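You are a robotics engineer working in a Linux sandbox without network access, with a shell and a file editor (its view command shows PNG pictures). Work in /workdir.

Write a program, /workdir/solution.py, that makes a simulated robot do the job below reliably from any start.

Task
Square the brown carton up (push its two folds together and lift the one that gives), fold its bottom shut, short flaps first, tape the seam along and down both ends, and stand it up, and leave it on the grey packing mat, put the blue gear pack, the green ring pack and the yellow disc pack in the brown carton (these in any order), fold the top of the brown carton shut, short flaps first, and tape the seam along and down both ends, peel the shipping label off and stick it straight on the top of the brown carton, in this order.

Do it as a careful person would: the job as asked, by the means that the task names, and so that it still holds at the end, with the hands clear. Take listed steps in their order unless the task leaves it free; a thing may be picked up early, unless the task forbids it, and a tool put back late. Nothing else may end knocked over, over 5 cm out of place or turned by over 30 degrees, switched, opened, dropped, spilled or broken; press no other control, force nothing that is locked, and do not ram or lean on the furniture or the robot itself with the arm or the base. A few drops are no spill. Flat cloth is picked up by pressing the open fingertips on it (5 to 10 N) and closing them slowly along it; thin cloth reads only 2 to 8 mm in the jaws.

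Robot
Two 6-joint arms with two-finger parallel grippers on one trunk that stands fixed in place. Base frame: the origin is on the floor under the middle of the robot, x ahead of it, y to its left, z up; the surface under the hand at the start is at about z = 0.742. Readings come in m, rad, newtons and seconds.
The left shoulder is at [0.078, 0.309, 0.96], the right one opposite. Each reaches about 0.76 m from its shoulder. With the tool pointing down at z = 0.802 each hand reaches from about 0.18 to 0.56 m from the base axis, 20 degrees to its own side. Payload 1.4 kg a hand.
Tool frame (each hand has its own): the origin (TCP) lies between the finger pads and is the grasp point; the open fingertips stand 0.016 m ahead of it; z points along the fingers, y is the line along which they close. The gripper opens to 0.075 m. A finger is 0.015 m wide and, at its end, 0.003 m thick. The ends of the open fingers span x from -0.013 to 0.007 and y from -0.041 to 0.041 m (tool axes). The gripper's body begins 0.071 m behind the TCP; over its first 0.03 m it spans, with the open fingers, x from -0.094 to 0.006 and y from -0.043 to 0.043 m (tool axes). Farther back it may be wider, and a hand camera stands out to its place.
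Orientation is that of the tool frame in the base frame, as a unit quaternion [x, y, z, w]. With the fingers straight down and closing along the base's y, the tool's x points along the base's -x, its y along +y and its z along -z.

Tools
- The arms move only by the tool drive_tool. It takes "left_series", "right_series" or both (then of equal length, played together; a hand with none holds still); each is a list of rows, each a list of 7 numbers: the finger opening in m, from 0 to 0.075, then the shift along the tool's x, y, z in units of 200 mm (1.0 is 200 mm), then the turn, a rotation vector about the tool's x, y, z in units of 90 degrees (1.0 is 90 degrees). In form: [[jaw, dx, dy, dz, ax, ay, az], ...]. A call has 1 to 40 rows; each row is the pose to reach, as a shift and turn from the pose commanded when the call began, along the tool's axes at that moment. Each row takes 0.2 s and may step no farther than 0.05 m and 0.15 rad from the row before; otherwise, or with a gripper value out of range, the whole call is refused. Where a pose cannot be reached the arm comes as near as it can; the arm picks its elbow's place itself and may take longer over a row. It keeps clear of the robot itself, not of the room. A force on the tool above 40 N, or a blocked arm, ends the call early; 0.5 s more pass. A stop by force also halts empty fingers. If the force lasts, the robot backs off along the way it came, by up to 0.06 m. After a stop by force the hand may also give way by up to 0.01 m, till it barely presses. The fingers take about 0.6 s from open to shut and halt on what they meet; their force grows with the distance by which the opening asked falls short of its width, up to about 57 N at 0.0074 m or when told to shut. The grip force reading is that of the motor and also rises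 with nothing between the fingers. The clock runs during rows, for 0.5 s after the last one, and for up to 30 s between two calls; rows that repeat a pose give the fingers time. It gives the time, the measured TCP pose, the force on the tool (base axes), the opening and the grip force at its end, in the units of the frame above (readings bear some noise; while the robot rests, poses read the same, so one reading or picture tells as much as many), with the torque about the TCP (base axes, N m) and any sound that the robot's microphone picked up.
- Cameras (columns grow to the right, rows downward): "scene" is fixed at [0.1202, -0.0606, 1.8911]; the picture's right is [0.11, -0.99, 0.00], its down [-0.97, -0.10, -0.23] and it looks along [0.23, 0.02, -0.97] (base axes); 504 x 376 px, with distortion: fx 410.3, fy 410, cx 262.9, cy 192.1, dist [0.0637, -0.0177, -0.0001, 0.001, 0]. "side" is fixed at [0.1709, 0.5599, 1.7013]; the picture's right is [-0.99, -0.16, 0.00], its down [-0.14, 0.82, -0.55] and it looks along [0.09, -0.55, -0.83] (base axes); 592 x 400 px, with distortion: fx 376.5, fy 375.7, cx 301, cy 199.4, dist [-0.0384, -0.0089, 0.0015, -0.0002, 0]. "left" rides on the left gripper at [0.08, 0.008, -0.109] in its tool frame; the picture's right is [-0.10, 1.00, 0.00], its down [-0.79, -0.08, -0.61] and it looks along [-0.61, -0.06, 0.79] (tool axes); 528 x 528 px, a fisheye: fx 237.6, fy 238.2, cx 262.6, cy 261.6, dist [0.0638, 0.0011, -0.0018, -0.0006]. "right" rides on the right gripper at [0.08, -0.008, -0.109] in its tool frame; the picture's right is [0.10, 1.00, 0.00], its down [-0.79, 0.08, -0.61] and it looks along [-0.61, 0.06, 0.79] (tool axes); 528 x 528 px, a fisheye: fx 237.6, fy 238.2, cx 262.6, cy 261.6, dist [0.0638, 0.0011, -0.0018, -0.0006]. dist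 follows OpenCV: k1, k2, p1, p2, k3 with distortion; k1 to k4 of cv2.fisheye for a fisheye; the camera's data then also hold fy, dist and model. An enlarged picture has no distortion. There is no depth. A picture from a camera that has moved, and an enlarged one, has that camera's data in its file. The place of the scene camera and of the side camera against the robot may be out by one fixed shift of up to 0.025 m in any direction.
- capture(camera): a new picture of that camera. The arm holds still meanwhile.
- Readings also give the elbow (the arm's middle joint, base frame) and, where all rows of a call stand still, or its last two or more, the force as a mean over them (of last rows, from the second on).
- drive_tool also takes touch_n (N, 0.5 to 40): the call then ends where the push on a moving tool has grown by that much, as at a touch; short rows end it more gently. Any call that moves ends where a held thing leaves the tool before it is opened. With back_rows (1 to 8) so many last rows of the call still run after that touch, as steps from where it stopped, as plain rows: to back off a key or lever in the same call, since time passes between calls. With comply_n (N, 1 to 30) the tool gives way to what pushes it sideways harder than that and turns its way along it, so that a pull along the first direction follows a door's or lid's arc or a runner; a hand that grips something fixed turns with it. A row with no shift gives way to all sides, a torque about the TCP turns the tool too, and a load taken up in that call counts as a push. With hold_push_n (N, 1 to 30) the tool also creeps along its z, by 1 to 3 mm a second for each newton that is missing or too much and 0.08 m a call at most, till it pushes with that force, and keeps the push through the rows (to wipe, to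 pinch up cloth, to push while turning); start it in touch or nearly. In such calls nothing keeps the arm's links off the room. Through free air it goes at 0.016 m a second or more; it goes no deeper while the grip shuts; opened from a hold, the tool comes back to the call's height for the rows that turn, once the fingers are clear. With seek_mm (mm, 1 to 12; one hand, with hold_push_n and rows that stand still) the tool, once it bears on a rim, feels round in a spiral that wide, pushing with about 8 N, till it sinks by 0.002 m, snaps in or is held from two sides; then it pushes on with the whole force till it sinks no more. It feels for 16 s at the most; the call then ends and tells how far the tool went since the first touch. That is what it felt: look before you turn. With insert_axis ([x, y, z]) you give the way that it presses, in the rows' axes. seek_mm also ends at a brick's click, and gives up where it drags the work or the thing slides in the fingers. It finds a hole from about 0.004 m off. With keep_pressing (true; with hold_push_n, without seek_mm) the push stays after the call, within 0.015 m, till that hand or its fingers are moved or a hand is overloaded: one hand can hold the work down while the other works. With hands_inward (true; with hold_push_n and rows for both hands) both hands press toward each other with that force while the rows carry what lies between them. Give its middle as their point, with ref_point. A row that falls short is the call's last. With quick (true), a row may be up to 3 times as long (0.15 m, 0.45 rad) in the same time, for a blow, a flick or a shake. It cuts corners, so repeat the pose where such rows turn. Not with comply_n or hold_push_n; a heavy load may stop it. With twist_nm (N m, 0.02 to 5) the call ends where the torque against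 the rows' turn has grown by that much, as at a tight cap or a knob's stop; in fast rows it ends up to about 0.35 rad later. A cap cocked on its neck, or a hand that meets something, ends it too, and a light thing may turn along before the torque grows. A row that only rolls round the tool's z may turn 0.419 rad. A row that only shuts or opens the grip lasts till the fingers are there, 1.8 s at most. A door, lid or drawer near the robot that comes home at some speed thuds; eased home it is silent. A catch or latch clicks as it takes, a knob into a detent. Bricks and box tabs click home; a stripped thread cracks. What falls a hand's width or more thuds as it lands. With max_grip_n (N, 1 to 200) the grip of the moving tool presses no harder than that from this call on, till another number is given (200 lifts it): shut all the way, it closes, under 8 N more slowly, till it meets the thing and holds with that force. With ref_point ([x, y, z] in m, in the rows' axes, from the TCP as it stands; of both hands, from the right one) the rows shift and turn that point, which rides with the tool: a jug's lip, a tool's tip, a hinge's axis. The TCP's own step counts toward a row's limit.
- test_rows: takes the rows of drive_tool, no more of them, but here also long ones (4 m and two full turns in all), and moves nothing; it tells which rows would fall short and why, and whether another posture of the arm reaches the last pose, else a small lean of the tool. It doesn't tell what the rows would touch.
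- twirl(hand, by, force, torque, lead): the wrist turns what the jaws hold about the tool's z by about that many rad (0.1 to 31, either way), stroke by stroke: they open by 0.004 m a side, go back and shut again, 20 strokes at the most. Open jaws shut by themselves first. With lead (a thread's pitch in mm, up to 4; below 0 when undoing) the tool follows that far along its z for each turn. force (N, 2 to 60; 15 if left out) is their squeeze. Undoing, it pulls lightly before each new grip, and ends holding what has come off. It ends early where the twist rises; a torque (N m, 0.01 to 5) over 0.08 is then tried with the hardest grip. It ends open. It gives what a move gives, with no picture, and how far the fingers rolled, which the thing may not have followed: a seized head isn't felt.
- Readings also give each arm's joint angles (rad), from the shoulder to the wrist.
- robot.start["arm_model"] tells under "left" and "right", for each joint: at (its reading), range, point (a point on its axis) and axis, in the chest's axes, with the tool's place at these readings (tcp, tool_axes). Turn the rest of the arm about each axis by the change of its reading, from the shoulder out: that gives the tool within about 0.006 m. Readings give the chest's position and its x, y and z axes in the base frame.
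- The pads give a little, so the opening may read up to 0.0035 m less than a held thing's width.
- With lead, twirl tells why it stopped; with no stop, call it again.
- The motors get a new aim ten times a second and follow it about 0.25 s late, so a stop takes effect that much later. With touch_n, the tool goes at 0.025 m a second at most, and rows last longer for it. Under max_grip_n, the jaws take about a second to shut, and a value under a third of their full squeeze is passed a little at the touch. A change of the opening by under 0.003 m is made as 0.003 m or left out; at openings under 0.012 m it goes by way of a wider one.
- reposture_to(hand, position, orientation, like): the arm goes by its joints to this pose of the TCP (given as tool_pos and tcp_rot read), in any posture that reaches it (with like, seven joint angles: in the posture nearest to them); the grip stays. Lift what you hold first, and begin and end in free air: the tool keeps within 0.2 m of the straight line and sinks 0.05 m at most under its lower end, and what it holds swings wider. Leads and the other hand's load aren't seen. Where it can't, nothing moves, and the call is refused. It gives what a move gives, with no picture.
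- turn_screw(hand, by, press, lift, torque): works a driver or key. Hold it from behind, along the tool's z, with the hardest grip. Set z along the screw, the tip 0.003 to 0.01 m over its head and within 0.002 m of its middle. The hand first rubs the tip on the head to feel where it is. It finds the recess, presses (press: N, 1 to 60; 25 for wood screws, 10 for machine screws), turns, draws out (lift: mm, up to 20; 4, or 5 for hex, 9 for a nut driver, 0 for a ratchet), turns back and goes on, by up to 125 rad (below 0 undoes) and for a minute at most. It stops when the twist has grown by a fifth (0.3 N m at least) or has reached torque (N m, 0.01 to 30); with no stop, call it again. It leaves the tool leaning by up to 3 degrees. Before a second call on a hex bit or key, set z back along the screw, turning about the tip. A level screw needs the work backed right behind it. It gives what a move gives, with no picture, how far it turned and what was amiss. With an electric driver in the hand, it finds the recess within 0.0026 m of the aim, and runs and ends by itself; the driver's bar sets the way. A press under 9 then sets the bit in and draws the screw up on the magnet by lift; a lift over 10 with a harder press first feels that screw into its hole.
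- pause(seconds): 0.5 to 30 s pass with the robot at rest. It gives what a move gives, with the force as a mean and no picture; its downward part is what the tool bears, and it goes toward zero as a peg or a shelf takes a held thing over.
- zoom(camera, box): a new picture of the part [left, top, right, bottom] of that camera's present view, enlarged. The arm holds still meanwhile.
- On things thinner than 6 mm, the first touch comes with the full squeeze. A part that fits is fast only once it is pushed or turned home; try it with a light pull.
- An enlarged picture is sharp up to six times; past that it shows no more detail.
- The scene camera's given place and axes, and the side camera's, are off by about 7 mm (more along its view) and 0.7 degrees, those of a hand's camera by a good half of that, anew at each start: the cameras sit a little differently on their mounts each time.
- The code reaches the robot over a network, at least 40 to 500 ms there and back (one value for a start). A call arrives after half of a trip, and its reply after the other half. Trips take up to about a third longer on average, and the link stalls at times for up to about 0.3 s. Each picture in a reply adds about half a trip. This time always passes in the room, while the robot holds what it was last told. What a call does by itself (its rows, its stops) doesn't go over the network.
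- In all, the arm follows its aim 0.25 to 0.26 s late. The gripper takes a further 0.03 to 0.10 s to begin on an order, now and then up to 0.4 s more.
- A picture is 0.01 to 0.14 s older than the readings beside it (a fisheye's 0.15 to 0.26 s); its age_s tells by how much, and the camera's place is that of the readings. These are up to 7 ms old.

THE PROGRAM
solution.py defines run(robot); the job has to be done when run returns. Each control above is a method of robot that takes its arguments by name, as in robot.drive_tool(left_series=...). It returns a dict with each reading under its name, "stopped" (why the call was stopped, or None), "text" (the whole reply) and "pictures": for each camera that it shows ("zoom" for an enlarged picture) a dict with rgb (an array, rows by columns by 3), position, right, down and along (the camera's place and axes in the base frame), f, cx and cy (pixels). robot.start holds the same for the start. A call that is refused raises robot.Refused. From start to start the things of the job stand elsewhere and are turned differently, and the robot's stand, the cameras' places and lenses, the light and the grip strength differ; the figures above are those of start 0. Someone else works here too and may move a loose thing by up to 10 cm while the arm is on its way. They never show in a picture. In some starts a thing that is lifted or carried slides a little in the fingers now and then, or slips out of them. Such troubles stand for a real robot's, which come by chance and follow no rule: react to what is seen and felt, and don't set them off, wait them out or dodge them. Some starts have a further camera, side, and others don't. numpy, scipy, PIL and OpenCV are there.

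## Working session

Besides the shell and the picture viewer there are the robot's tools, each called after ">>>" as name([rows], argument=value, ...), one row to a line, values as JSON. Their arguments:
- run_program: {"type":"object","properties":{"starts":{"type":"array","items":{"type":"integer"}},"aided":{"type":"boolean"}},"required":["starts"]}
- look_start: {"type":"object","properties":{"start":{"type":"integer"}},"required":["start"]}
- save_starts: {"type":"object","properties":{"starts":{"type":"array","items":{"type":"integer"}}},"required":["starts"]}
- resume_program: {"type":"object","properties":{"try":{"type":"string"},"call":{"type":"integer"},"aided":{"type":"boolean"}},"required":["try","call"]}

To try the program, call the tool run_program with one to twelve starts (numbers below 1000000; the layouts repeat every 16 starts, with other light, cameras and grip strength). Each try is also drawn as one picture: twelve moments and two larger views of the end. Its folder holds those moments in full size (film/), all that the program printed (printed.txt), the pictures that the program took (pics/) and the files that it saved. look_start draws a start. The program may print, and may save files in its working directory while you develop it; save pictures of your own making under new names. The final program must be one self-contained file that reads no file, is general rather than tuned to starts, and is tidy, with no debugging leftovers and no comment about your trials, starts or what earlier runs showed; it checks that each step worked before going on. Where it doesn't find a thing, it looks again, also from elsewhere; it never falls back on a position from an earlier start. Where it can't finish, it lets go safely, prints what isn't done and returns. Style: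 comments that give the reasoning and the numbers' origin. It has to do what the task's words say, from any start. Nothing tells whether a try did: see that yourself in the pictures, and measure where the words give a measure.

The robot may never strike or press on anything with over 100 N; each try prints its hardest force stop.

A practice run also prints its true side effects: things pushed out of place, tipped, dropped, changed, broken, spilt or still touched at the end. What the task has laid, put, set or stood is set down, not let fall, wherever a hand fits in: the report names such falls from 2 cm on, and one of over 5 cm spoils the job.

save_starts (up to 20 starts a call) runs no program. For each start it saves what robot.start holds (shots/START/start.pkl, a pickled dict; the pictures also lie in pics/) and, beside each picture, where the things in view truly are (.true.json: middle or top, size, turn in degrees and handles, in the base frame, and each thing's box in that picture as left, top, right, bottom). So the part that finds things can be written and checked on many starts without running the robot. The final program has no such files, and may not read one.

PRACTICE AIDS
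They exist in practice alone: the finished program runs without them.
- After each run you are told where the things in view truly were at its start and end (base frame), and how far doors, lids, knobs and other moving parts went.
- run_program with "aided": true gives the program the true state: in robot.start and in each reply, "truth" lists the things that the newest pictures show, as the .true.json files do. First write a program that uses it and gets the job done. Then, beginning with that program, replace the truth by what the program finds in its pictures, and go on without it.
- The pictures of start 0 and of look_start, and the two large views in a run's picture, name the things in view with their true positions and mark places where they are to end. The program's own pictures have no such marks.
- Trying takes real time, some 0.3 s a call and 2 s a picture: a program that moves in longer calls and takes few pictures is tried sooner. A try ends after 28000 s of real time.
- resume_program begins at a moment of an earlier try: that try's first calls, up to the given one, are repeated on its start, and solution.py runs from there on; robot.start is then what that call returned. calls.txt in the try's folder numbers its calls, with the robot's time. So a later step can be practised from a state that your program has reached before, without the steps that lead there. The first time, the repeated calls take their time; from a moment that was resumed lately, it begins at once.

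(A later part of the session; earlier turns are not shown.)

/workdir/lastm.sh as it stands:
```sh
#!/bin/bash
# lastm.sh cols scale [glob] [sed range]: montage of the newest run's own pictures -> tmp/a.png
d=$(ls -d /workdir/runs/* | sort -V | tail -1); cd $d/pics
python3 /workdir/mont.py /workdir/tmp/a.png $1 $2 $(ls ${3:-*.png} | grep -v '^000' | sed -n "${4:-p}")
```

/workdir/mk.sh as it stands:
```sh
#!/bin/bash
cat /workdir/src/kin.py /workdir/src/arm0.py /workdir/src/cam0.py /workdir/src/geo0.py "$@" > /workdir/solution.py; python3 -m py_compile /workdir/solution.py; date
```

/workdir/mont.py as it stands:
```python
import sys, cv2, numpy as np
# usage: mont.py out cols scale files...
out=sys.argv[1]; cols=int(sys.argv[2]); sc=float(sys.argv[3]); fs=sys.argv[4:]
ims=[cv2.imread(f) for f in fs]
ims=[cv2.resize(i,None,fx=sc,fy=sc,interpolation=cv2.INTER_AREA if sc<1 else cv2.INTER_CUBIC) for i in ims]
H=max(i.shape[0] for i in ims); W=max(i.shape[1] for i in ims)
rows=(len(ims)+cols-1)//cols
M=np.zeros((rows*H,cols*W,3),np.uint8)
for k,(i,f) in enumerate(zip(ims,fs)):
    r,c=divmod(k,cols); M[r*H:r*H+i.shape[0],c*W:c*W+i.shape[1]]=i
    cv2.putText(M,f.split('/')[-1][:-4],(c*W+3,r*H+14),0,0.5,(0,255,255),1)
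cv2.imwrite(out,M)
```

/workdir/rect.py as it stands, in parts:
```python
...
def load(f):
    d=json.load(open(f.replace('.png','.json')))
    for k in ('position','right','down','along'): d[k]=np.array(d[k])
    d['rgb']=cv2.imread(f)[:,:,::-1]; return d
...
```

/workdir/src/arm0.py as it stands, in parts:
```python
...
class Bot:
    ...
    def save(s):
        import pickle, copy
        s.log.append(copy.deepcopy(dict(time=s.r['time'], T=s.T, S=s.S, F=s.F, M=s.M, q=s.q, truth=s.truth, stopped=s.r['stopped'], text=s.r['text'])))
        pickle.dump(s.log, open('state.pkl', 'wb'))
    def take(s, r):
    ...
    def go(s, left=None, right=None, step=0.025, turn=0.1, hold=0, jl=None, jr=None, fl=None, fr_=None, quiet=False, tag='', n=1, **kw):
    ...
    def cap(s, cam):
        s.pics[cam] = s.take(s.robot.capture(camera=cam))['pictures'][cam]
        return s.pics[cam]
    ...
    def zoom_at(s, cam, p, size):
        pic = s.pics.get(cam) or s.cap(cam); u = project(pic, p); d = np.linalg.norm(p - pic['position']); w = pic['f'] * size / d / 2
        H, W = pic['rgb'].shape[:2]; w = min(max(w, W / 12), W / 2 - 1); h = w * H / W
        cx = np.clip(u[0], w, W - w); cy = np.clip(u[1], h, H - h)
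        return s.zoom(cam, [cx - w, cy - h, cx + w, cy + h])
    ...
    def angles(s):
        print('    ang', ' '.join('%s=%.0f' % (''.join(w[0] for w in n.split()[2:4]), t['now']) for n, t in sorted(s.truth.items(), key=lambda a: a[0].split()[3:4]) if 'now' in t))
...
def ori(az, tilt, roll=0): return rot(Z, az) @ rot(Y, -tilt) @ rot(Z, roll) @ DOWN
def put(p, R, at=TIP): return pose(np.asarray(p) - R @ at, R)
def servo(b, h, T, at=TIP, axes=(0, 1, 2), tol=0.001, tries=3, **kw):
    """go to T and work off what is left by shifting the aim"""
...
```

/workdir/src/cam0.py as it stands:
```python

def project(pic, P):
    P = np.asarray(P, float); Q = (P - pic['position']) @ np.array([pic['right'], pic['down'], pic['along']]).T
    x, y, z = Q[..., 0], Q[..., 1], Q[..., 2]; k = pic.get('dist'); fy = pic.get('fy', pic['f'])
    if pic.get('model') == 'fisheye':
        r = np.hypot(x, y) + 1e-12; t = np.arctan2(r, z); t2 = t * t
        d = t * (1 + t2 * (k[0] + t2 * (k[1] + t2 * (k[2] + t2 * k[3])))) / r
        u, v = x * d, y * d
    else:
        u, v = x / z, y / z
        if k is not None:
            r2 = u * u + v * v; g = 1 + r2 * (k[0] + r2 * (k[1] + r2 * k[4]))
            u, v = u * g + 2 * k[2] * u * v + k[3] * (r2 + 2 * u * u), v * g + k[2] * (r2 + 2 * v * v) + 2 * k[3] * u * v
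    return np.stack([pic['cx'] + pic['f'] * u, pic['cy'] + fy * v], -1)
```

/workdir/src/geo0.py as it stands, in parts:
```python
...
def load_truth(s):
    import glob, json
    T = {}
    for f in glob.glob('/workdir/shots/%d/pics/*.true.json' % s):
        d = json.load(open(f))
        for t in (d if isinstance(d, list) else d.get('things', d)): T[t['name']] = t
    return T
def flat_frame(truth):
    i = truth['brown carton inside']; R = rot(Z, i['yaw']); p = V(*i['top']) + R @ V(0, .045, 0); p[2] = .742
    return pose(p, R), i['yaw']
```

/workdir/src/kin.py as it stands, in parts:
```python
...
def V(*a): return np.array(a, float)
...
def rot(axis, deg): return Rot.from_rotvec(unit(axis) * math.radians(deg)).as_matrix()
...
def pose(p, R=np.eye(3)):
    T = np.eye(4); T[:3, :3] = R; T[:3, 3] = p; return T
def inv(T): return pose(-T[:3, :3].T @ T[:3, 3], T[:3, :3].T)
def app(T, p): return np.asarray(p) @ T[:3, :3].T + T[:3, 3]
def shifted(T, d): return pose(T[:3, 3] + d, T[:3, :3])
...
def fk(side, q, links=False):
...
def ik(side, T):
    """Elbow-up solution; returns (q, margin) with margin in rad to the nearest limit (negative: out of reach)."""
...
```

```bash
cd /workdir && ls runs/026_start3 runs/026_start3/pics | head -80; cat runs/026_start3/printed.txt | tail -40; python3 -c "
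import json
d=json.load(open('shots/3/pics/000_scene.true.json'))
for t in (d if isinstance(d,list) else d.get('things',d)): print(t)
"
```

```text
runs/026_start3:
calls.txt
film
film.png
pics
printed.txt
solution.py
state.pkl

runs/026_start3/pics:
000_left.json
000_left.png
000_right.json
000_right.png
000_scene.json
000_scene.png
000_side.json
000_side.png
015_left.json
015_left.png
016_zoom.json
016_zoom.png
018_left.json
018_left.png
019_zoom.json
019_zoom.png
020_scene.json
020_scene.png
030_scene.json
030_scene.png
031_left.json
031_left.png
033_scene.json
033_scene.png
034_left.json
034_left.png
036_scene.json
036_scene.png
037_left.json
037_left.png
039_scene.json
039_scene.png
040_left.json
040_left.png
042_scene.json
042_scene.png
043_left.json
043_left.png
   floor left [0.7533 0.7454 0.7453] [-2.6  4.8  4.6] [ 1.1173 -0.6208 -2.2822]
t13.2  l [0.330 -0.136 0.762] e [-1 4 -2] [1 -0 0] push [1 -1 -1] F [-1 1 2] g0.0
   servo left [-1.   4.  -0.7] [0.  0.  1.2]
t16.4  l [0.355 -0.135 0.762] e [-6 -2 -2] [0 0 -1] push [2 0 -1] F [-2 3 1] g0.0
t18.1  l [0.354 -0.136 0.759] e [-6 -2 0] [0 1 -1] push [2 -0 -9] F [-6 6 12] g0.0
   floor right [0.7529 0.7447 0.7401] [0.9 0.1 5.2] [-0.0085  0.1492 -1.5522]
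t26.7  r [0.517 -0.335 0.780] e [2 -11 -2] [-1 -0 -1] push [1 3 -2] F [3 -4 1] g74.9
t29.3  r [0.515 -0.329 0.811] e [3 -17 -14] [-4 -1 -1] push [-1 3 2] F [4 -5 -3] g74.9
    ang lb=-0 fb=-0 bb=0 lt=0 ft=0 bt=0 lw=14 bw=166
    [0.558, -0.033, 0.766] -77.0
t32.0  r [0.515 -0.310 0.853] e [8 -23 -9] [-5 -2 -2] push [-0 4 0] F [5 -6 -1] g74.9
    ang lb=-0 fb=-0 bb=0 rb=-0 lt=0 ft=0 bt=0 rt=-0 lw=32 bw=148
    [0.556, -0.021, 0.787] -77.0
t34.8  r [0.508 -0.264 0.883] e [9 -13 -6] [-3 -2 -1] push [-1 2 1] F [6 -4 -0] g74.9
    ang lb=-0 fb=-0 bb=0 rb=-0 lt=0 ft=0 bt=0 rt=-0 lw=55 bw=125
    [0.551, 0.0, 0.808] -77.0
t37.6  r [0.497 -0.220 0.895] e [6 -10 -4] [-2 -1 -1] push [-0 2 0] F [4 -4 1] g74.9
    ang lb=-0 fb=-0 bb=0 rb=-0 lt=0 ft=0 bt=0 rt=-0 lw=76 bw=104 rw=76
    [0.551, 0.0, 0.808] -77.0
t39.4  r [0.492 -0.198 0.897] e [5 -9 -2] [-1 -1 -1] push [-0 2 -1] F [5 -3 1] g74.9
    ang lb=-0 fb=-0 bb=0 rb=-0 lt=0 ft=0 bt=0 rt=-0 lw=88 bw=92 rw=88
    [0.551, 0.0, 0.808] -77.0
{'name': 'brown carton', 'centre': [0.476, -0.088, 0.744], 'size': [0.22, 0.101, 0.004], 'yaw': -76.0, 'tilt': 0, 'foot_top_z': [0.742, 0.745]}
{'name': 'grey packing mat', 'top': [0.485, -0.2, 0.742], 'size': [0.42, 0.31], 'yaw': -90.0}
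{'name': 'blue gear pack', 'centre': [0.498, 0.085, 0.754], 'size': [0.092, 0.048, 0.028], 'yaw': -175.0, 'tilt': 0, 'foot_top_z': [0.74, 0.768], 'box': [308, 225, 339, 265]}
{'name': 'brown carton inside', 'top': [0.432, -0.099, 0.82], 'size': [0.208, 0.138], 'yaw': -76.0}
{'name': 'green ring pack', 'centre': [0.328, 0.078, 0.755], 'size': [0.094, 0.048, 0.03], 'yaw': 153.0, 'tilt': 0, 'foot_top_z': [0.74, 0.77], 'box': [331, 172, 370, 207]}
{'name': 'yellow disc pack', 'centre': [0.386, 0.29, 0.754], 'size': [0.05, 0.05, 0.028], 'yaw': -104.0, 'tilt': 0, 'foot_top_z': [0.74, 0.768], 'box': [398, 237, 427, 260]}
{'name': 'shipping label', 'centre': [0.665, 0.059, 0.815], 'size': [0.072, 0.046, 0.0], 'yaw': -75.0, 'tilt': 0, 'foot_top_z': [0.815, 0.816], 'box': [270, 283, 302, 308]}
{'name': 'brown carton left bottom flap', 'centre': [0.385, -0.074, 0.75], 'handles': [[0.362, -0.104, 0.751]], 'moves': 'turns', 'axis': [0.24, -0.97, 0.03], 'pivot': [0.422, -0.065, 0.75], 'now': 0.0, 'shut_open': [90.0, 0.0], 'box': [263, 162, 320, 201]}
{'name': 'brown carton front bottom flap', 'centre': [0.389, -0.109, 0.744], 'handles': [[0.352, -0.081, 0.744]], 'moves': 'turns', 'axis': [-0.24, 0.97, 0.0], 'pivot': [0.426, -0.1, 0.744], 'now': 0.0, 'shut_open': [90.0, 0.0], 'box': [261, 161, 321, 186]}
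{'name': 'brown carton left wall', 'centre': [0.467, -0.054, 0.75], 'moves': 'turns', 'axis': [-0.97, -0.24, 0.0], 'pivot': [0.485, -0.127, 0.751], 'now': 2.0, 'shut_open': [90.0, 0.0], 'box': [252, 186, 315, 235]}
{'name': 'brown carton back bottom flap', 'centre': [0.425, -0.255, 0.753], 'handles': [[0.404, -0.296, 0.753]], 'moves': 'turns', 'axis': [0.24, -0.97, 0.0], 'pivot': [0.462, -0.246, 0.753], 'now': 0.0, 'shut_open': [90.0, 0.0], 'box': [187, 139, 269, 185]}
{'name': 'brown carton back wall', 'centre': [0.511, -0.234, 0.753], 'moves': 'turns', 'axis': [-0.97, -0.24, 0.0], 'pivot': [0.537, -0.341, 0.751], 'now': 178.0, 'shut_open': [90.0, 0.0], 'box': [174, 164, 262, 221]}
{'name': 'brown carton left top flap', 'centre': [0.55, -0.034, 0.75], 'handles': [[0.579, -0.027, 0.75]], 'moves': 'turns', 'axis': [-0.24, 0.97, -0.03], 'pivot': [0.513, -0.043, 0.75], 'now': 0.0, 'shut_open': [90.0, 0.0], 'box': [246, 219, 305, 261]}
{'name': 'brown carton front top flap', 'centre': [0.562, -0.067, 0.744], 'handles': [[0.591, -0.06, 0.744]], 'moves': 'turns', 'axis': [0.24, -0.97, 0.0], 'pivot': [0.525, -0.076, 0.744], 'now': 0.0, 'shut_open': [90.0, 0.0], 'box': [220, 221, 298, 263]}
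{'name': 'brown carton back top flap', 'centre': [0.597, -0.213, 0.753], 'handles': [[0.626, -0.206, 0.753]], 'moves': 'turns', 'axis': [-0.24, 0.97, 0.0], 'pivot': [0.56, -0.222, 0.753], 'now': 0.0, 'shut_open': [90.0, 0.0], 'box': [166, 200, 251, 247]}
{'name': 'label feeder', 'centre': [0.723, 0.074, 0.777], 'size': [0.12, 0.118, 0.075], 'yaw': -75.0, 'tilt': 0, 'foot_top_z': [0.74, 0.815], 'box': [251, 290, 309, 349]}
```

```bash
cd /workdir
cat > exp/e18.py <<'E'

def run(robot):
    b = Bot(robot); 
    def see(): b.cap('scene'); b.angles(); print('   ',b.truth['brown carton']['centre'],b.truth['brown carton']['yaw'],b.truth['brown carton']['tilt']); return b.truth['brown carton left wall']['now']
    see()
    i = b.truth['brown carton']; yaw=i['yaw']; R=rot(Z,yaw); A=R@X; B=R@Y
    b.cap('side'); b.cap('right')
    for k in range(4):
        b.go(right=shifted(b.des['right'],A*0.012),step=0.004,hold=2); see()
    b.go(right=shifted(b.des['right'],A*0.03+Z*0.03),hold=4); see()
    b.cap('side')
    b.go(left=shifted(b.des['left'],Z*0.012),fl=V(0,0,0),hold=4); see()
    b.cap('side'); b.cap('left')
    b.take(robot.pause(seconds=10)); see()
E
./mk.sh exp/e18.py
```

```text
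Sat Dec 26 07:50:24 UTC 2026
```

>>> resume_program(try="026_start3", call=38, aided=true)

```text
start 3: the program ran to its end; ended at 61 s after 20 calls; force stops 0; side effects: none; picture: runs/027_start3/film.png
truly, at the start (base frame, m): brown carton middle [0.476, -0.088, 0.744], turned -76.0 degrees; grey packing mat top [0.485, -0.2, 0.742], turned -90.0 degrees; blue gear pack middle [0.498, 0.085, 0.754], turned -175.0 degrees; brown carton inside top [0.432, -0.099, 0.82], turned -76.0 degrees; green ring pack middle [0.328, 0.078, 0.755], turned 153.0 degrees; yellow disc pack middle [0.386, 0.29, 0.754], turned -104.0 degrees; shipping label middle [0.665, 0.059, 0.815], turned -75.0 degrees; brown carton left bottom flap middle [0.385, -0.074, 0.75], turned to 0.0 degrees (shut 90.0, open 0.0); brown carton front bottom flap middle [0.389, -0.109, 0.744], turned to 0.0 degrees (shut 90.0, open 0.0); brown carton left wall middle [0.467, -0.054, 0.75], turned to 2.0 degrees (shut 90.0, open 0.0); brown carton back bottom flap middle [0.425, -0.255, 0.753], turned to 0.0 degrees (shut 90.0, open 0.0); brown carton back wall middle [0.511, -0.234, 0.753], turned to 178.0 degrees (shut 90.0, open 0.0); brown carton left top flap middle [0.55, -0.034, 0.75], turned to 0.0 degrees (shut 90.0, open 0.0); brown carton front top flap middle [0.562, -0.067, 0.744], turned to 0.0 degrees (shut 90.0, open 0.0); brown carton back top flap middle [0.597, -0.213, 0.753], turned to 0.0 degrees (shut 90.0, open 0.0); label feeder middle [0.723, 0.074, 0.777], turned -75.0 degrees
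truly, at the end (base frame, m): brown carton middle [0.484, -0.087, 0.744], turned -77.0 degrees; blue gear pack middle [0.498, 0.085, 0.754], turned -175.0 degrees; brown carton inside top [0.441, -0.097, 0.821], turned -77.0 degrees; green ring pack middle [0.328, 0.078, 0.755], turned 153.0 degrees; yellow disc pack middle [0.386, 0.29, 0.754], turned -104.0 degrees; shipping label middle [0.665, 0.059, 0.815], turned -75.0 degrees; brown carton front bottom flap middle [0.398, -0.107, 0.744], turned to -0.2 degrees (shut 90.0, open 0.0); brown carton left bottom flap middle [0.391, -0.059, 0.788], turned to -0.0 degrees (shut 90.0, open 0.0); brown carton back wall middle [0.513, -0.209, 0.829], turned to 147.1 degrees (shut 90.0, open 0.0); brown carton back bottom flap middle [0.427, -0.229, 0.829], turned to 0.0 degrees (shut 90.0, open 0.0); brown carton left wall middle [0.473, -0.04, 0.788], turned to 32.9 degrees (shut 90.0, open 0.0); brown carton right bottom flap middle [0.442, -0.275, 0.785], turned to -0.0 degrees (shut 90.0, open 0.0); brown carton back top flap middle [0.6, -0.189, 0.829], turned to 0.0 degrees (shut 90.0, open 0.0); brown carton right top flap middle [0.607, -0.236, 0.785], turned to -0.0 degrees (shut 90.0, open 0.0); brown carton front top flap middle [0.571, -0.066, 0.744], turned to 0.2 degrees (shut 90.0, open 0.0); brown carton left top flap middle [0.556, -0.02, 0.788], turned to 0.0 degrees (shut 90.0, open 0.0)
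truly, parts that move: brown carton left bottom flap turns from 90 (shut) to 0 (open) degrees: 0 at the start, 0 to 0 on the way, -0 at the end; brown carton front bottom flap turns from 90 (shut) to 0 (open) degrees: 0 at the start, -0.2 to 0 on the way, -0.2 at the end; brown carton left wall turns from 90 (shut) to 0 (open) degrees: 2 at the start, 2 to 87.8 on the way, 32.9 at the end; brown carton back bottom flap turns from 90 (shut) to 0 (open) degrees: 0 at the start, 0 to 0 on the way, 0 at the end; brown carton back wall turns from 90 (shut) to 0 (open) degrees: 178 at the start, 92.2 to 178 on the way, 147.1 at the end; brown carton left top flap turns from 90 (shut) to 0 (open) degrees: 0 at the start, 0 to 0 on the way, 0 at the end; brown carton front top flap turns from 90 (shut) to 0 (open) degrees: 0 at the start, 0 to 0.2 on the way, 0.2 at the end; brown carton back top flap turns from 90 (shut) to 0 (open) degrees: 0 at the start, 0 to 0 on the way, 0 at the end
resumed 39.5 0.0032757757422472024 /workdir/runs/026_start3/state.pkl 39.4
    ang lb=-0 fb=-0 bb=0 rb=-0 lt=0 ft=0 bt=0 rt=-0 lw=88 bw=92 rw=88
    [0.484, -0.087, 0.744] -77.0 0
t41.5  r [0.492 -0.207 0.897] e [4 -6 -2] [-2 -1 -1] push [-1 1 1] F [-3 0 -1] g74.9
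    ang lb=-0 fb=-0 bb=0 rb=-0 lt=0 ft=0 bt=0 rt=-0 lw=84 bw=96 rw=84
    [0.484, -0.086, 0.744] -77.0 0
t43.1  r [0.494 -0.218 0.896] e [3 -5 -3] [-2 -1 -0] push [-1 1 1] F [-4 2 -2] g74.9
    ang lb=-0 fb=-0 bb=0 rb=-0 lt=0 ft=0 bt=0 rt=-0 lw=79 bw=101 rw=79
    [0.484, -0.087, 0.744] -77.0 0
t44.8  r [0.496 -0.228 0.897] e [1 -4 -2] [-2 -0 -0] push [-1 0 2] F [-3 1 -1] g74.9
    ang lb=-0 fb=-0 bb=0 rb=-0 lt=0 ft=0 bt=0 rt=-0 lw=74 bw=106 rw=74
    [0.484, -0.087, 0.744] -77.0 0
t46.5  r [0.497 -0.239 0.896] e [0 -3 -3] [-1 -0 -0] push [-0 0 2] F [-4 1 -1] g74.9
    ang lb=-0 fb=-0 bb=0 rb=-0 lt=0 ft=0 bt=0 rt=-0 lw=70 bw=110 rw=70
    [0.484, -0.087, 0.744] -77.0 0
t48.4  r [0.503 -0.267 0.930] e [-0 -1 1] [-0 -0 0] push [0 0 -0] F [-3 2 -0] g74.9
    ang lb=-0 fb=-0 bb=0 rb=-0 lt=0 ft=0 bt=0 rt=-0 lw=33 bw=147 rw=33
    [0.484, -0.087, 0.744] -77.0 0
t50.4  l [0.358 -0.135 0.763] e [-3 -1 -7] [1 0 -1] push [1 0 -0] F [2 -5 -3] g0.0
    ang lb=-0 fb=-0 bb=0 rb=-0 lt=0 ft=0 bt=0 rt=-0 lw=33 bw=147 rw=33
    [0.484, -0.087, 0.744] -77.0 0
    ang lb=-0 fb=-0 bb=0 rb=-0 lt=0 ft=0 bt=0 rt=-0 lw=33 bw=147 rw=33
    [0.484, -0.087, 0.744] -77.0 0
```

```bash
cd /workdir && ls runs/027_start3/pics | grep png | tr '\n' ' '; ./lastm.sh 3 1 '*side.png *right.png *left.png'
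```

```text
045_left.png 046_scene.png 047_side.png 048_right.png 050_scene.png 052_scene.png 054_scene.png 056_scene.png 058_scene.png 059_side.png 061_scene.png 062_side.png 063_left.png 066_scene.png 
```

View /workdir/tmp/a.png

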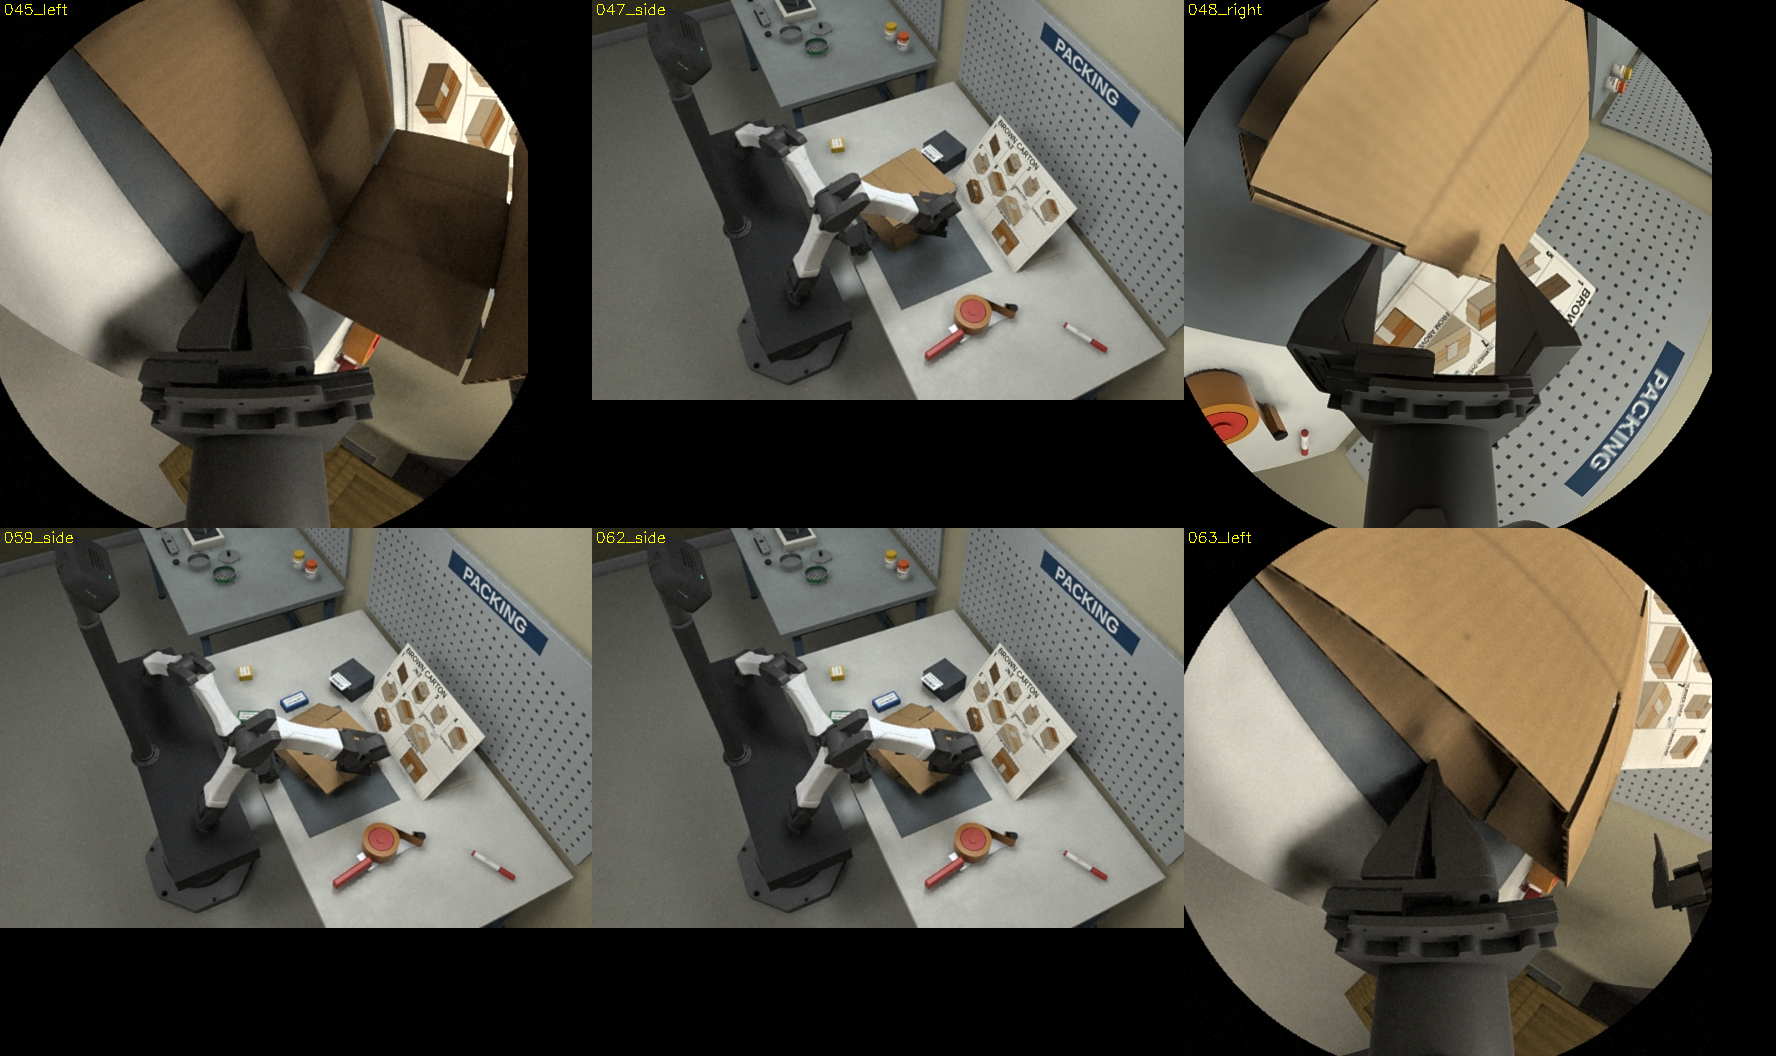

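```bash
cd /workdir && cat > exp/e18.py <<'E'

def run(robot):
    b = Bot(robot); 
    def see(): b.cap('scene'); b.angles(); print('   ',b.truth['brown carton']['centre'],b.truth['brown carton']['yaw'],b.truth['brown carton']['tilt']); return b.truth['brown carton left wall']['now']
    see()
    C, yaw = flat_frame(b.truth); P = lambda a, bb, z=0: app(C, V(a, bb, z)); A, B = C[:3, 0], C[:3, 1]
    RR = b.des['right'][:3,:3]; aR = V(0.0,-0.039,0.016)
    def arc(*aa): b.go(right=[put(P(0.11,-0.03,0)+rot(B,-a)@A*0.12+Z*0.0,RR,aR) for a in aa],step=0.008,hold=1); return see()
    arc(100,110); arc(100,90,80,70); arc(60,50,40)
    arc(50,60,70,80,90,100,110,120,130); arc(120,110,100,90); arc(80,70,60,50)
    arc(60,70,80,90,100,110,120,130,140,150); b.cap('side'); arc(140,130,120,110); arc(100,90,80,70,60)
    b.cap('side')
E
./mk.sh exp/e18.py
```

```text
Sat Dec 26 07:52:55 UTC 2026
```

>>> resume_program(try="026_start3", call=38, aided=true)

```text
start 3: the program ran to its end; ended at 75 s after 21 calls; force stops 0; side effects: pk carton front bottom is still touched; picture: runs/028_start3/film.png
truly, at the start (base frame, m): brown carton middle [0.476, -0.088, 0.744], turned -76.0 degrees; grey packing mat top [0.485, -0.2, 0.742], turned -90.0 degrees; blue gear pack middle [0.498, 0.085, 0.754], turned -175.0 degrees; brown carton inside top [0.432, -0.099, 0.82], turned -76.0 degrees; green ring pack middle [0.328, 0.078, 0.755], turned 153.0 degrees; yellow disc pack middle [0.386, 0.29, 0.754], turned -104.0 degrees; shipping label middle [0.665, 0.059, 0.815], turned -75.0 degrees; brown carton left bottom flap middle [0.385, -0.074, 0.75], turned to 0.0 degrees (shut 90.0, open 0.0); brown carton front bottom flap middle [0.389,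 -0.109, 0.744], turned to 0.0 degrees (shut 90.0, open 0.0); brown carton left wall middle [0.467, -0.054, 0.75], turned to 2.0 degrees (shut 90.0, open 0.0); brown carton back bottom flap middle [0.425, -0.255, 0.753], turned to 0.0 degrees (shut 90.0, open 0.0); brown carton back wall middle [0.511, -0.234, 0.753], turned to 178.0 degrees (shut 90.0, open 0.0); brown carton left top flap middle [0.55, -0.034, 0.75], turned to 0.0 degrees (shut 90.0, open 0.0); brown carton front top flap middle [0.562, -0.067, 0.744], turned to 0.0 degrees (shut 90.0, open 0.0); brown carton back top flap middle [0.597, -0.213, 0.753], turned to 0.0 degrees (shut 90.0, open 0.0); label feeder middle [0.723, 0.074, 0.777], turned -75.0 degrees
truly, at the end (base frame, m): brown carton middle [0.485, -0.086, 0.744], turned -77.0 degrees; grey packing mat top [0.485, -0.2, 0.742], turned -90.0 degrees; blue gear pack middle [0.497, 0.086, 0.754], turned -174.0 degrees; brown carton inside top [0.442, -0.096, 0.821], turned -77.0 degrees; green ring pack middle [0.328, 0.078, 0.755], turned 153.0 degrees; yellow disc pack middle [0.386, 0.29, 0.754], turned -104.0 degrees; shipping label middle [0.665, 0.059, 0.815], turned -75.0 degrees; brown carton front bottom flap middle [0.399, -0.107, 0.744], turned to -0.1 degrees (shut 90.0, open 0.0); brown carton right wall middle [0.513, -0.2, 0.82], turned to 86.2 degrees (shut 90.0, open 0.0); brown carton right bottom flap middle [0.43, -0.219, 0.82], turned to -0.0 degrees (shut 90.0, open 0.0); brown carton right top flap middle [0.595, -0.18, 0.82], turned to -0.0 degrees (shut 90.0, open 0.0); brown carton back bottom flap middle [0.401, -0.116, 0.897], turned to 0.0 degrees (shut 90.0, open 0.0); brown carton left bottom flap middle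 [0.378, -0.002, 0.821], turned to -0.0 degrees (shut 90.0, open 0.0); brown carton back wall middle [0.488, -0.096, 0.897], turned to 93.8 degrees (shut 90.0, open 0.0); brown carton back top flap middle [0.574, -0.075, 0.897], turned to -0.4 degrees (shut 90.0, open 0.0); brown carton left wall middle [0.461, 0.018, 0.821], turned to 86.2 degrees (shut 90.0, open 0.0)
truly, parts that move: brown carton left bottom flap turns from 90 (shut) to 0 (open) degrees: 0 at the start, 0 to 0 on the way, -0 at the end; brown carton front bottom flap turns from 90 (shut) to 0 (open) degrees: 0 at the start, -0.1 to 0 on the way, -0.1 at the end; brown carton left wall turns from 90 (shut) to 0 (open) degrees: 2 at the start, 2 to 94.3 on the way, 86.2 at the end; brown carton back bottom flap turns from 90 (shut) to 0 (open) degrees: 0 at the start, 0 to 0 on the way, 0 at the end; brown carton back wall turns from 90 (shut) to 0 (open) degrees: 178 at the start, 45 to 178 on the way, 93.8 at the end; brown carton left top flap turns from 90 (shut) to 0 (open) degrees: 0 at the start, 0 to 2.9 on the way, 1.4 at the end; brown carton front top flap turns from 90 (shut) to 0 (open) degrees: 0 at the start, 0 to 0.1 on the way, 0.1 at the end; brown carton back top flap turns from 90 (shut) to 0 (open) degrees: 0 at the start, -0.4 to 0 on the way, -0.4 at the end
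resumed 39.5 0.003175775742247269 /workdir/runs/026_start3/state.pkl 39.4
    ang lb=-0 fb=-0 bb=0 rb=-0 lt=0 ft=0 bt=0 rt=-0 lw=88 bw=92 rw=88
    [0.484, -0.087, 0.744] -77.0 0
t41.7  r [0.484 -0.152 0.889] e [3 -4 -4] [-1 -0 -1] push [-1 0 1] F [4 -1 0] g74.9
    ang lb=-0 fb=-0 bb=0 rb=-0 lt=0 ft=0 bt=0 rt=-0 lw=88 bw=68 rw=112
    [0.484, -0.086, 0.744] -77.0 0
t45.1  r [0.500 -0.230 0.894] e [1 -3 0] [-1 -1 -0] push [-0 0 1] F [-4 1 -0] g74.9
    ang lb=-0 fb=-0 bb=0 rb=-0 lt=0 ft=0 bt=0 rt=-0 lw=73 bw=107 rw=73
    [0.484, -0.087, 0.744] -77.0 0
t47.8  r [0.510 -0.277 0.859] e [-1 0 1] [-0 -0 0] push [-0 -0 0] F [-3 2 1] g74.9
    ang lb=-0 fb=-0 bb=0 rb=-0 lt=0 ft=0 bt=0 rt=-0 lw=50 bw=130 rw=50
    [0.484, -0.087, 0.744] -77.0 0
t54.0  r [0.474 -0.119 0.872] e [2 -7 -1] [-1 -0 -1] push [0 2 -1] F [0 -4 1] g74.9
    ang lb=-0 fb=-0 bb=0 rb=-0 lt=0 ft=0 bt=0 rt=-0 lw=50 bw=50 rw=130
    [0.485, -0.087, 0.744] -77.0 0
t57.3  r [0.489 -0.188 0.901] e [-1 -1 1] [-0 -1 0] push [-0 0 -0] F [-4 0 0] g74.9
    ang lb=-0 fb=-0 bb=0 rb=-0 lt=0 ft=0 bt=0 rt=-0 lw=94 bw=86 rw=94
    [0.485, -0.087, 0.744] -77.0 0
t60.6  r [0.505 -0.263 0.874] e [-2 0 1] [0 0 -0] push [0 0 -0] F [-3 2 -0] g74.9
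    ang lb=-0 fb=-0 bb=0 rb=-0 lt=0 ft=0 bt=0 rt=-0 lw=71 bw=109 rw=71
    [0.485, -0.087, 0.744] -77.0 0
t67.5  r [0.472 -0.111 0.865] e [6 -24 24] [0 0 -3] push [9 16 -19] F [-9 -18 23] g74.9
    ang lb=-0 fb=-0 bb=0 rb=-0 lt=3 ft=0 bt=-0 rt=-0 lw=71 bw=45 rw=135
    [0.485, -0.086, 0.744] -77.0 0
t70.8  r [0.482 -0.149 0.890] e [1 -1 -4] [-0 0 -0] push [-0 -0 1] F [0 1 -3] g74.9
    ang lb=-0 fb=-0 bb=0 rb=-0 lt=1 ft=0 bt=-0 rt=-0 lw=71 bw=66 rw=114
    [0.485, -0.086, 0.744] -77.0 0
t74.7  r [0.501 -0.246 0.885] e [-2 0 1] [-0 -0 0] push [0 -0 0] F [-4 2 -1] g74.9
    ang lb=-0 fb=-0 bb=0 rb=-0 lt=1 ft=0 bt=-0 rt=-0 lw=86 bw=94 rw=86
    [0.485, -0.086, 0.744] -77.0 0
```

```bash
cd /workdir
cat > lib.py <<'E'
for _f in ('kin','arm0','cam0','geo0'): exec(open('/workdir/src/%s.py'%_f).read())
MATS=[(.385,-.25),(.435,-.3),(.385,-.3),(.485,-.2),(.585,-.25),(.535,-.35),(.385,-.25),(.585,-.3),(.385,-.2),(.435,-.25),(.485,-.15),(.435,-.25),(.485,-.25),(.485,-.2),(.385,-.3),(.385,-.25)]
E
cat > tmp/k1.py <<'E'
exec(open('/workdir/lib.py').read())
for m in sorted(set(MATS)):
    G=pose(V(m[0]-.016,m[1]-.341,.769),rot(Z,10))
    s=''
    for flip in (0,180):
      for tilt in (0,15,30,45):
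        R=G[:3,:3]@ori(0,tilt,flip)
        T=put(app(G,V(-.045,-.017,-.022)),R)
        q,mg=ik('right',T); s+=' %5.2f(%4.0f)'%(mg,np.degrees(q[5]))
    print(m,s)
E
python3 tmp/k1.py; ls runs/*/pics/*zoom.png | head -40 | tr '\n' ' '
```

```text
(0.385, -0.3)   0.60( -59)  0.83( -64)  0.88( -67)  0.78( -70)  0.12( 111)  0.21( 106)  0.29( 101)  0.35(  98)
(0.385, -0.25)   0.74( -55)  0.96( -59)  0.95( -63)  0.79( -66)  0.06( 115)  0.16( 109)  0.24( 104)  0.30( 101)
(0.385, -0.2)   0.84( -50)  1.08( -54)  0.97( -58)  0.82( -61) -0.02( 119)  0.08( 113)  0.17( 108)  0.23( 105)
(0.435, -0.3)   0.26( -55)  0.62( -59)  0.93( -61)  0.81( -63)  0.03( 116)  0.11( 112)  0.17( 108)  0.19( 107)
(0.435, -0.25)   0.60( -50)  0.89( -54)  1.06( -57)  0.83( -58) -0.04( 120)  0.04( 115)  0.10( 112)  0.13( 111)
(0.485, -0.25)   0.21( -47)  0.64( -50)  1.05( -52)  0.87( -52) -0.12( 125) -0.05( 121) -0.01( 119) -0.02( 119)
(0.485, -0.2)   0.49( -42)  0.91( -45)  1.14( -47)  0.91( -47) -0.21( 130) -0.14( 126) -0.10( 124) -0.11( 124)
(0.485, -0.15)   0.66( -37)  1.02( -40)  1.12( -41)  0.90( -41) -0.31( 135) -0.23( 131) -0.20( 129) -0.21( 130)
(0.535, -0.35)  -0.81( -52) -0.41( -54) -0.05( -56)  0.27( -55) -0.30( 121) -0.00( 118)  0.02( 117)  0.00( 118)
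(0.585, -0.3)  -0.89( -45) -0.43( -47)  0.00( -48)  0.39( -46) -0.31( 129) -0.14( 126) -0.12( 125) -0.16( 127)
(0.585, -0.25)  -0.62( -41) -0.13( -43)  0.34( -44)  0.77( -42) -0.26( 133) -0.21( 130) -0.20( 129) -0.24( 132)
runs/002_start1/pics/001_zoom.png runs/002_start1/pics/002_zoom.png runs/002_start1/pics/003_zoom.png runs/002_start1/pics/004_zoom.png runs/002_start1/pics/005_zoom.png runs/002_start1/pics/006_zoom.png runs/002_start1/pics/010_zoom.png runs/003_start0/pics/002_zoom.png runs/003_start0/pics/003_zoom.png runs/003_start0/pics/004_zoom.png runs/003_start0/pics/008_zoom.png runs/003_start0/pics/011_zoom.png runs/003_start0/pics/015_zoom.png runs/003_start0/pics/018_zoom.png runs/005_start10/pics/001_zoom.png runs/005_start10/pics/002_zoom.png runs/005_start10/pics/003_zoom.png runs/005_start10/pics/007_zoom.png runs/006_start8/pics/005_zoom.png runs/006_start8/pics/013_zoom.png runs/006_start8/pics/016_zoom.png runs/006_start8/pics/018_zoom.png runs/006_start8/pics/020_zoom.png runs/006_start8/pics/022_zoom.png runs/006_start8/pics/025_zoom.png runs/007_start8/pics/021_zoom.png runs/007_start8/pics/024_zoom.png runs/007_start8/pics/027_zoom.png runs/007_start8/pics/029_zoom.png runs/007_start8/pics/031_zoom.png runs/007_start8/pics/033_zoom.png runs/007_start8/pics/036_zoom.png runs/007_start8/pics/038_zoom.png runs/007_start8/pics/040_zoom.png runs/008_start8/pics/006_zoom.png runs/008_start8/pics/010_zoom.png runs/008_start8/pics/012_zoom.png runs/008_start8/pics/014_zoom.png runs/008_start8/pics/017_zoom.png runs/008_start8/pics/019_zoom.png 
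```

```bash
cd /workdir && python3 mont.py tmp/a.png 4 0.8 runs/003_start0/pics/*zoom.png runs/002_start1/pics/00[1-5]_zoom.png
```

```text
(no output)
```

View /workdir/tmp/a.png

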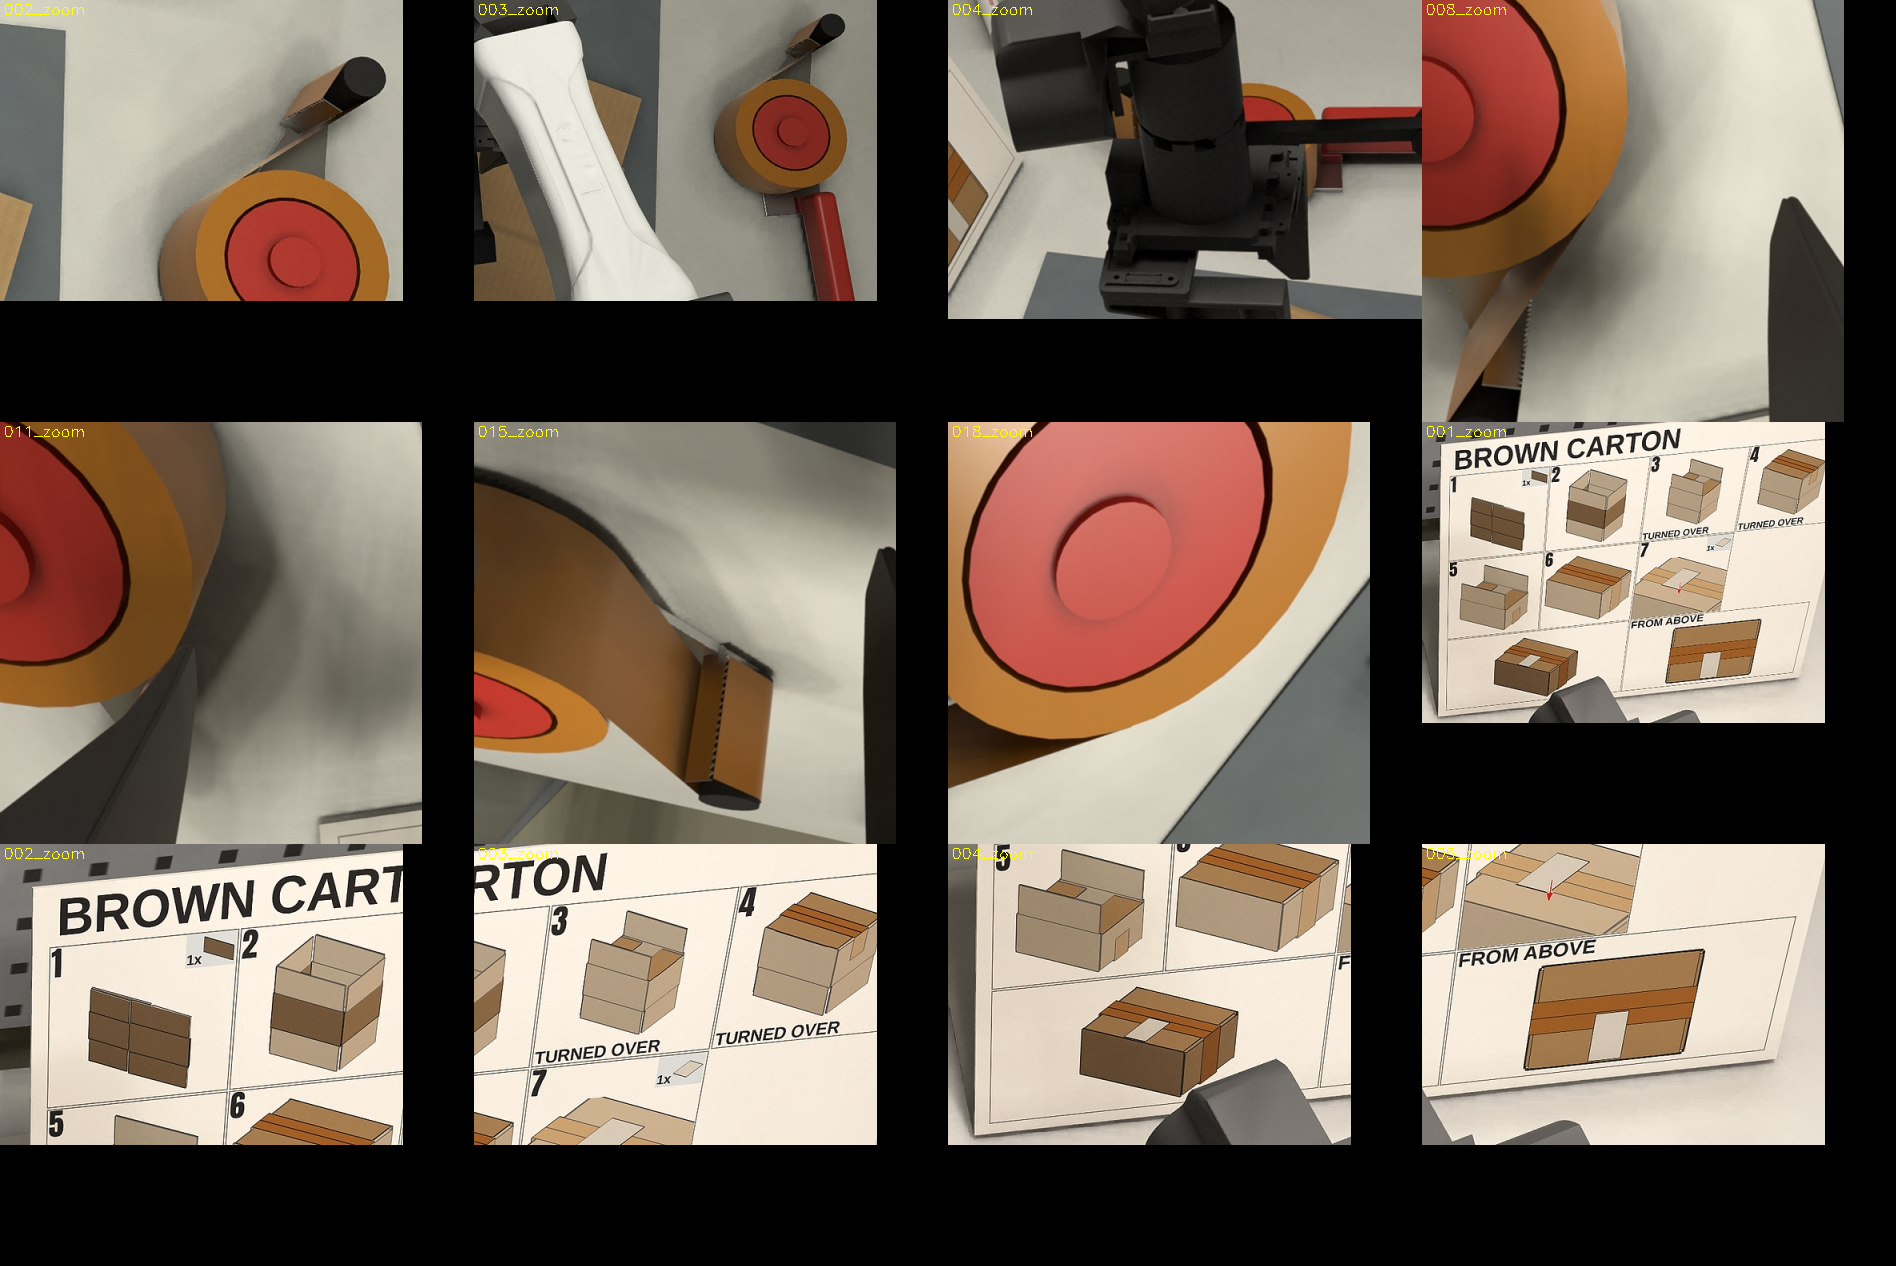

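```bash
cd /workdir && cat >> src/geo0.py <<'E'
ROLLER = V(.140, -.0505, 0)
def gun_pose(p, t, pitch):
    c, s = math.cos(math.radians(pitch)), math.sin(math.radians(pitch))
    u = -t * c - Z * s; v = -t * s + Z * c; R = np.column_stack([u, v, np.cross(u, v)])
    return pose(p - R @ ROLLER, R)
E
cat > exp/e19.py <<'E'

def run(robot):
    b = Bot(robot); m = V(*b.truth['grey packing mat']['top']); print(b.truth['brown carton'])
    G = pose(V(m[0]-.016,m[1]-.341,.769),rot(Z,10))
    Tg = put(V(-.045,-.017,-.018), ori(0,10,180))
    T = G@Tg
    b.take(robot.reposture_to(hand='right', position=(T[:3,3]+Z*0.12).tolist(), orientation=Rot.from_matrix(T[:3,:3]).as_quat().tolist()))
    b.des['right']=b.cmd['right']=shifted(T,Z*0.12); b.save()
    b.go(right=shifted(T,Z*0.06),jr=0.06,hold=1); b.cap('right')
    servo(b,'right',T,step=0.01,tol=0.002)
    b.go(jr=0.0,hold=5); b.cap('right')
    b.mass['right']=(0.3,app(inv(Tg),V(0.01,0,0)))
    b.go(right=shifted(T,Z*0.12),hold=3); b.cap('right'); print(b.M['right'])
    b.go(right=shifted(T,Z*0.10),hold=3); print(b.M['right'])
    b.mem['Tg']=Tg
    c=V(*b.truth['brown carton']['centre'])
    p=V(0.42,-0.30,0.748+0.012)
    H=lambda p,ph: gun_pose(p,Y,ph)@Tg
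    T1=shifted(T,Z*0.2); T2=H(p+Z*0.06,60)
    qa,qb=ik('right',T1)[0],ik('right',T2)[0]; print(qa,qb)
    b.go(right=[T1]+[fk('right',qa+(qb-qa)*u) for u in np.linspace(0,1,9)[1:]],hold=2); print(b.M['right'])
    b.cap('right'); b.cap('side'); b.cap('scene')
    b.zoom_at('side',p+Z*0.1,0.35)
E
./mk.sh exp/e19.py; python3 - <<'E'
exec(open('/workdir/lib.py').read())
t=load_truth(0); print(t['brown carton'],t['brown carton back wall'])
Tg = put(V(-.045,-.017,-.018), ori(0,10,180))
for ph in (20,40,60,90,120,140):
    T=gun_pose(V(.42,-.3,.76),Y,ph)@Tg; print(ph,T[:3,3],ik('right',T))
E
```

```text
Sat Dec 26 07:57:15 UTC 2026
{'name': 'brown carton', 'centre': [0.372, -0.163, 0.744], 'size': [0.22, 0.101, 0.004], 'yaw': -104.0, 'tilt': 0, 'foot_top_z': [0.742, 0.745], 'box': [-5, 237, 54, 284]} {'name': 'brown carton back wall', 'centre': [0.335, -0.309, 0.753], 'moves': 'turns', 'axis': [-0.97, 0.25, 0.0], 'pivot': [0.308, -0.415, 0.751], 'now': 178.0, 'shut_open': [90.0, 0.0], 'box': [-28, 235, 13, 277]}
20 [ 0.4222 -0.135   0.8557] (array([ 0.8462,  0.822 ,  2.4643, -1.604 ,  2.5784, -1.1322]), np.float64(-0.06800408060007124))
40 [ 0.4222 -0.1777  0.9064] (array([ 0.7113,  0.3868,  2.6741, -1.3224,  2.4093, -0.7549]), np.float64(0.2136418039426986))
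60 [ 0.4222 -0.2351  0.9394] (array([ 0.4556, -0.0167,  2.805 , -1.0416,  2.1074, -0.4396]), np.float64(0.24902738825067372))
90 [ 0.4222 -0.3335  0.9478] (array([-0.1611, -0.2112,  2.8463, -0.8875,  1.4121, -0.0282]), np.float64(0.2076724950840032))
120 [ 0.4222 -0.4229  0.9059] (array([-0.6571,  0.2608,  2.7143, -1.2003,  0.8362,  0.3924]), np.float64(0.33574791923794267))
140 [ 0.4222 -0.4654  0.855 ] (array([-0.8196,  0.6861,  2.5281, -1.4516,  0.6257,  0.7241]), np.float64(0.08438537065526264))
```

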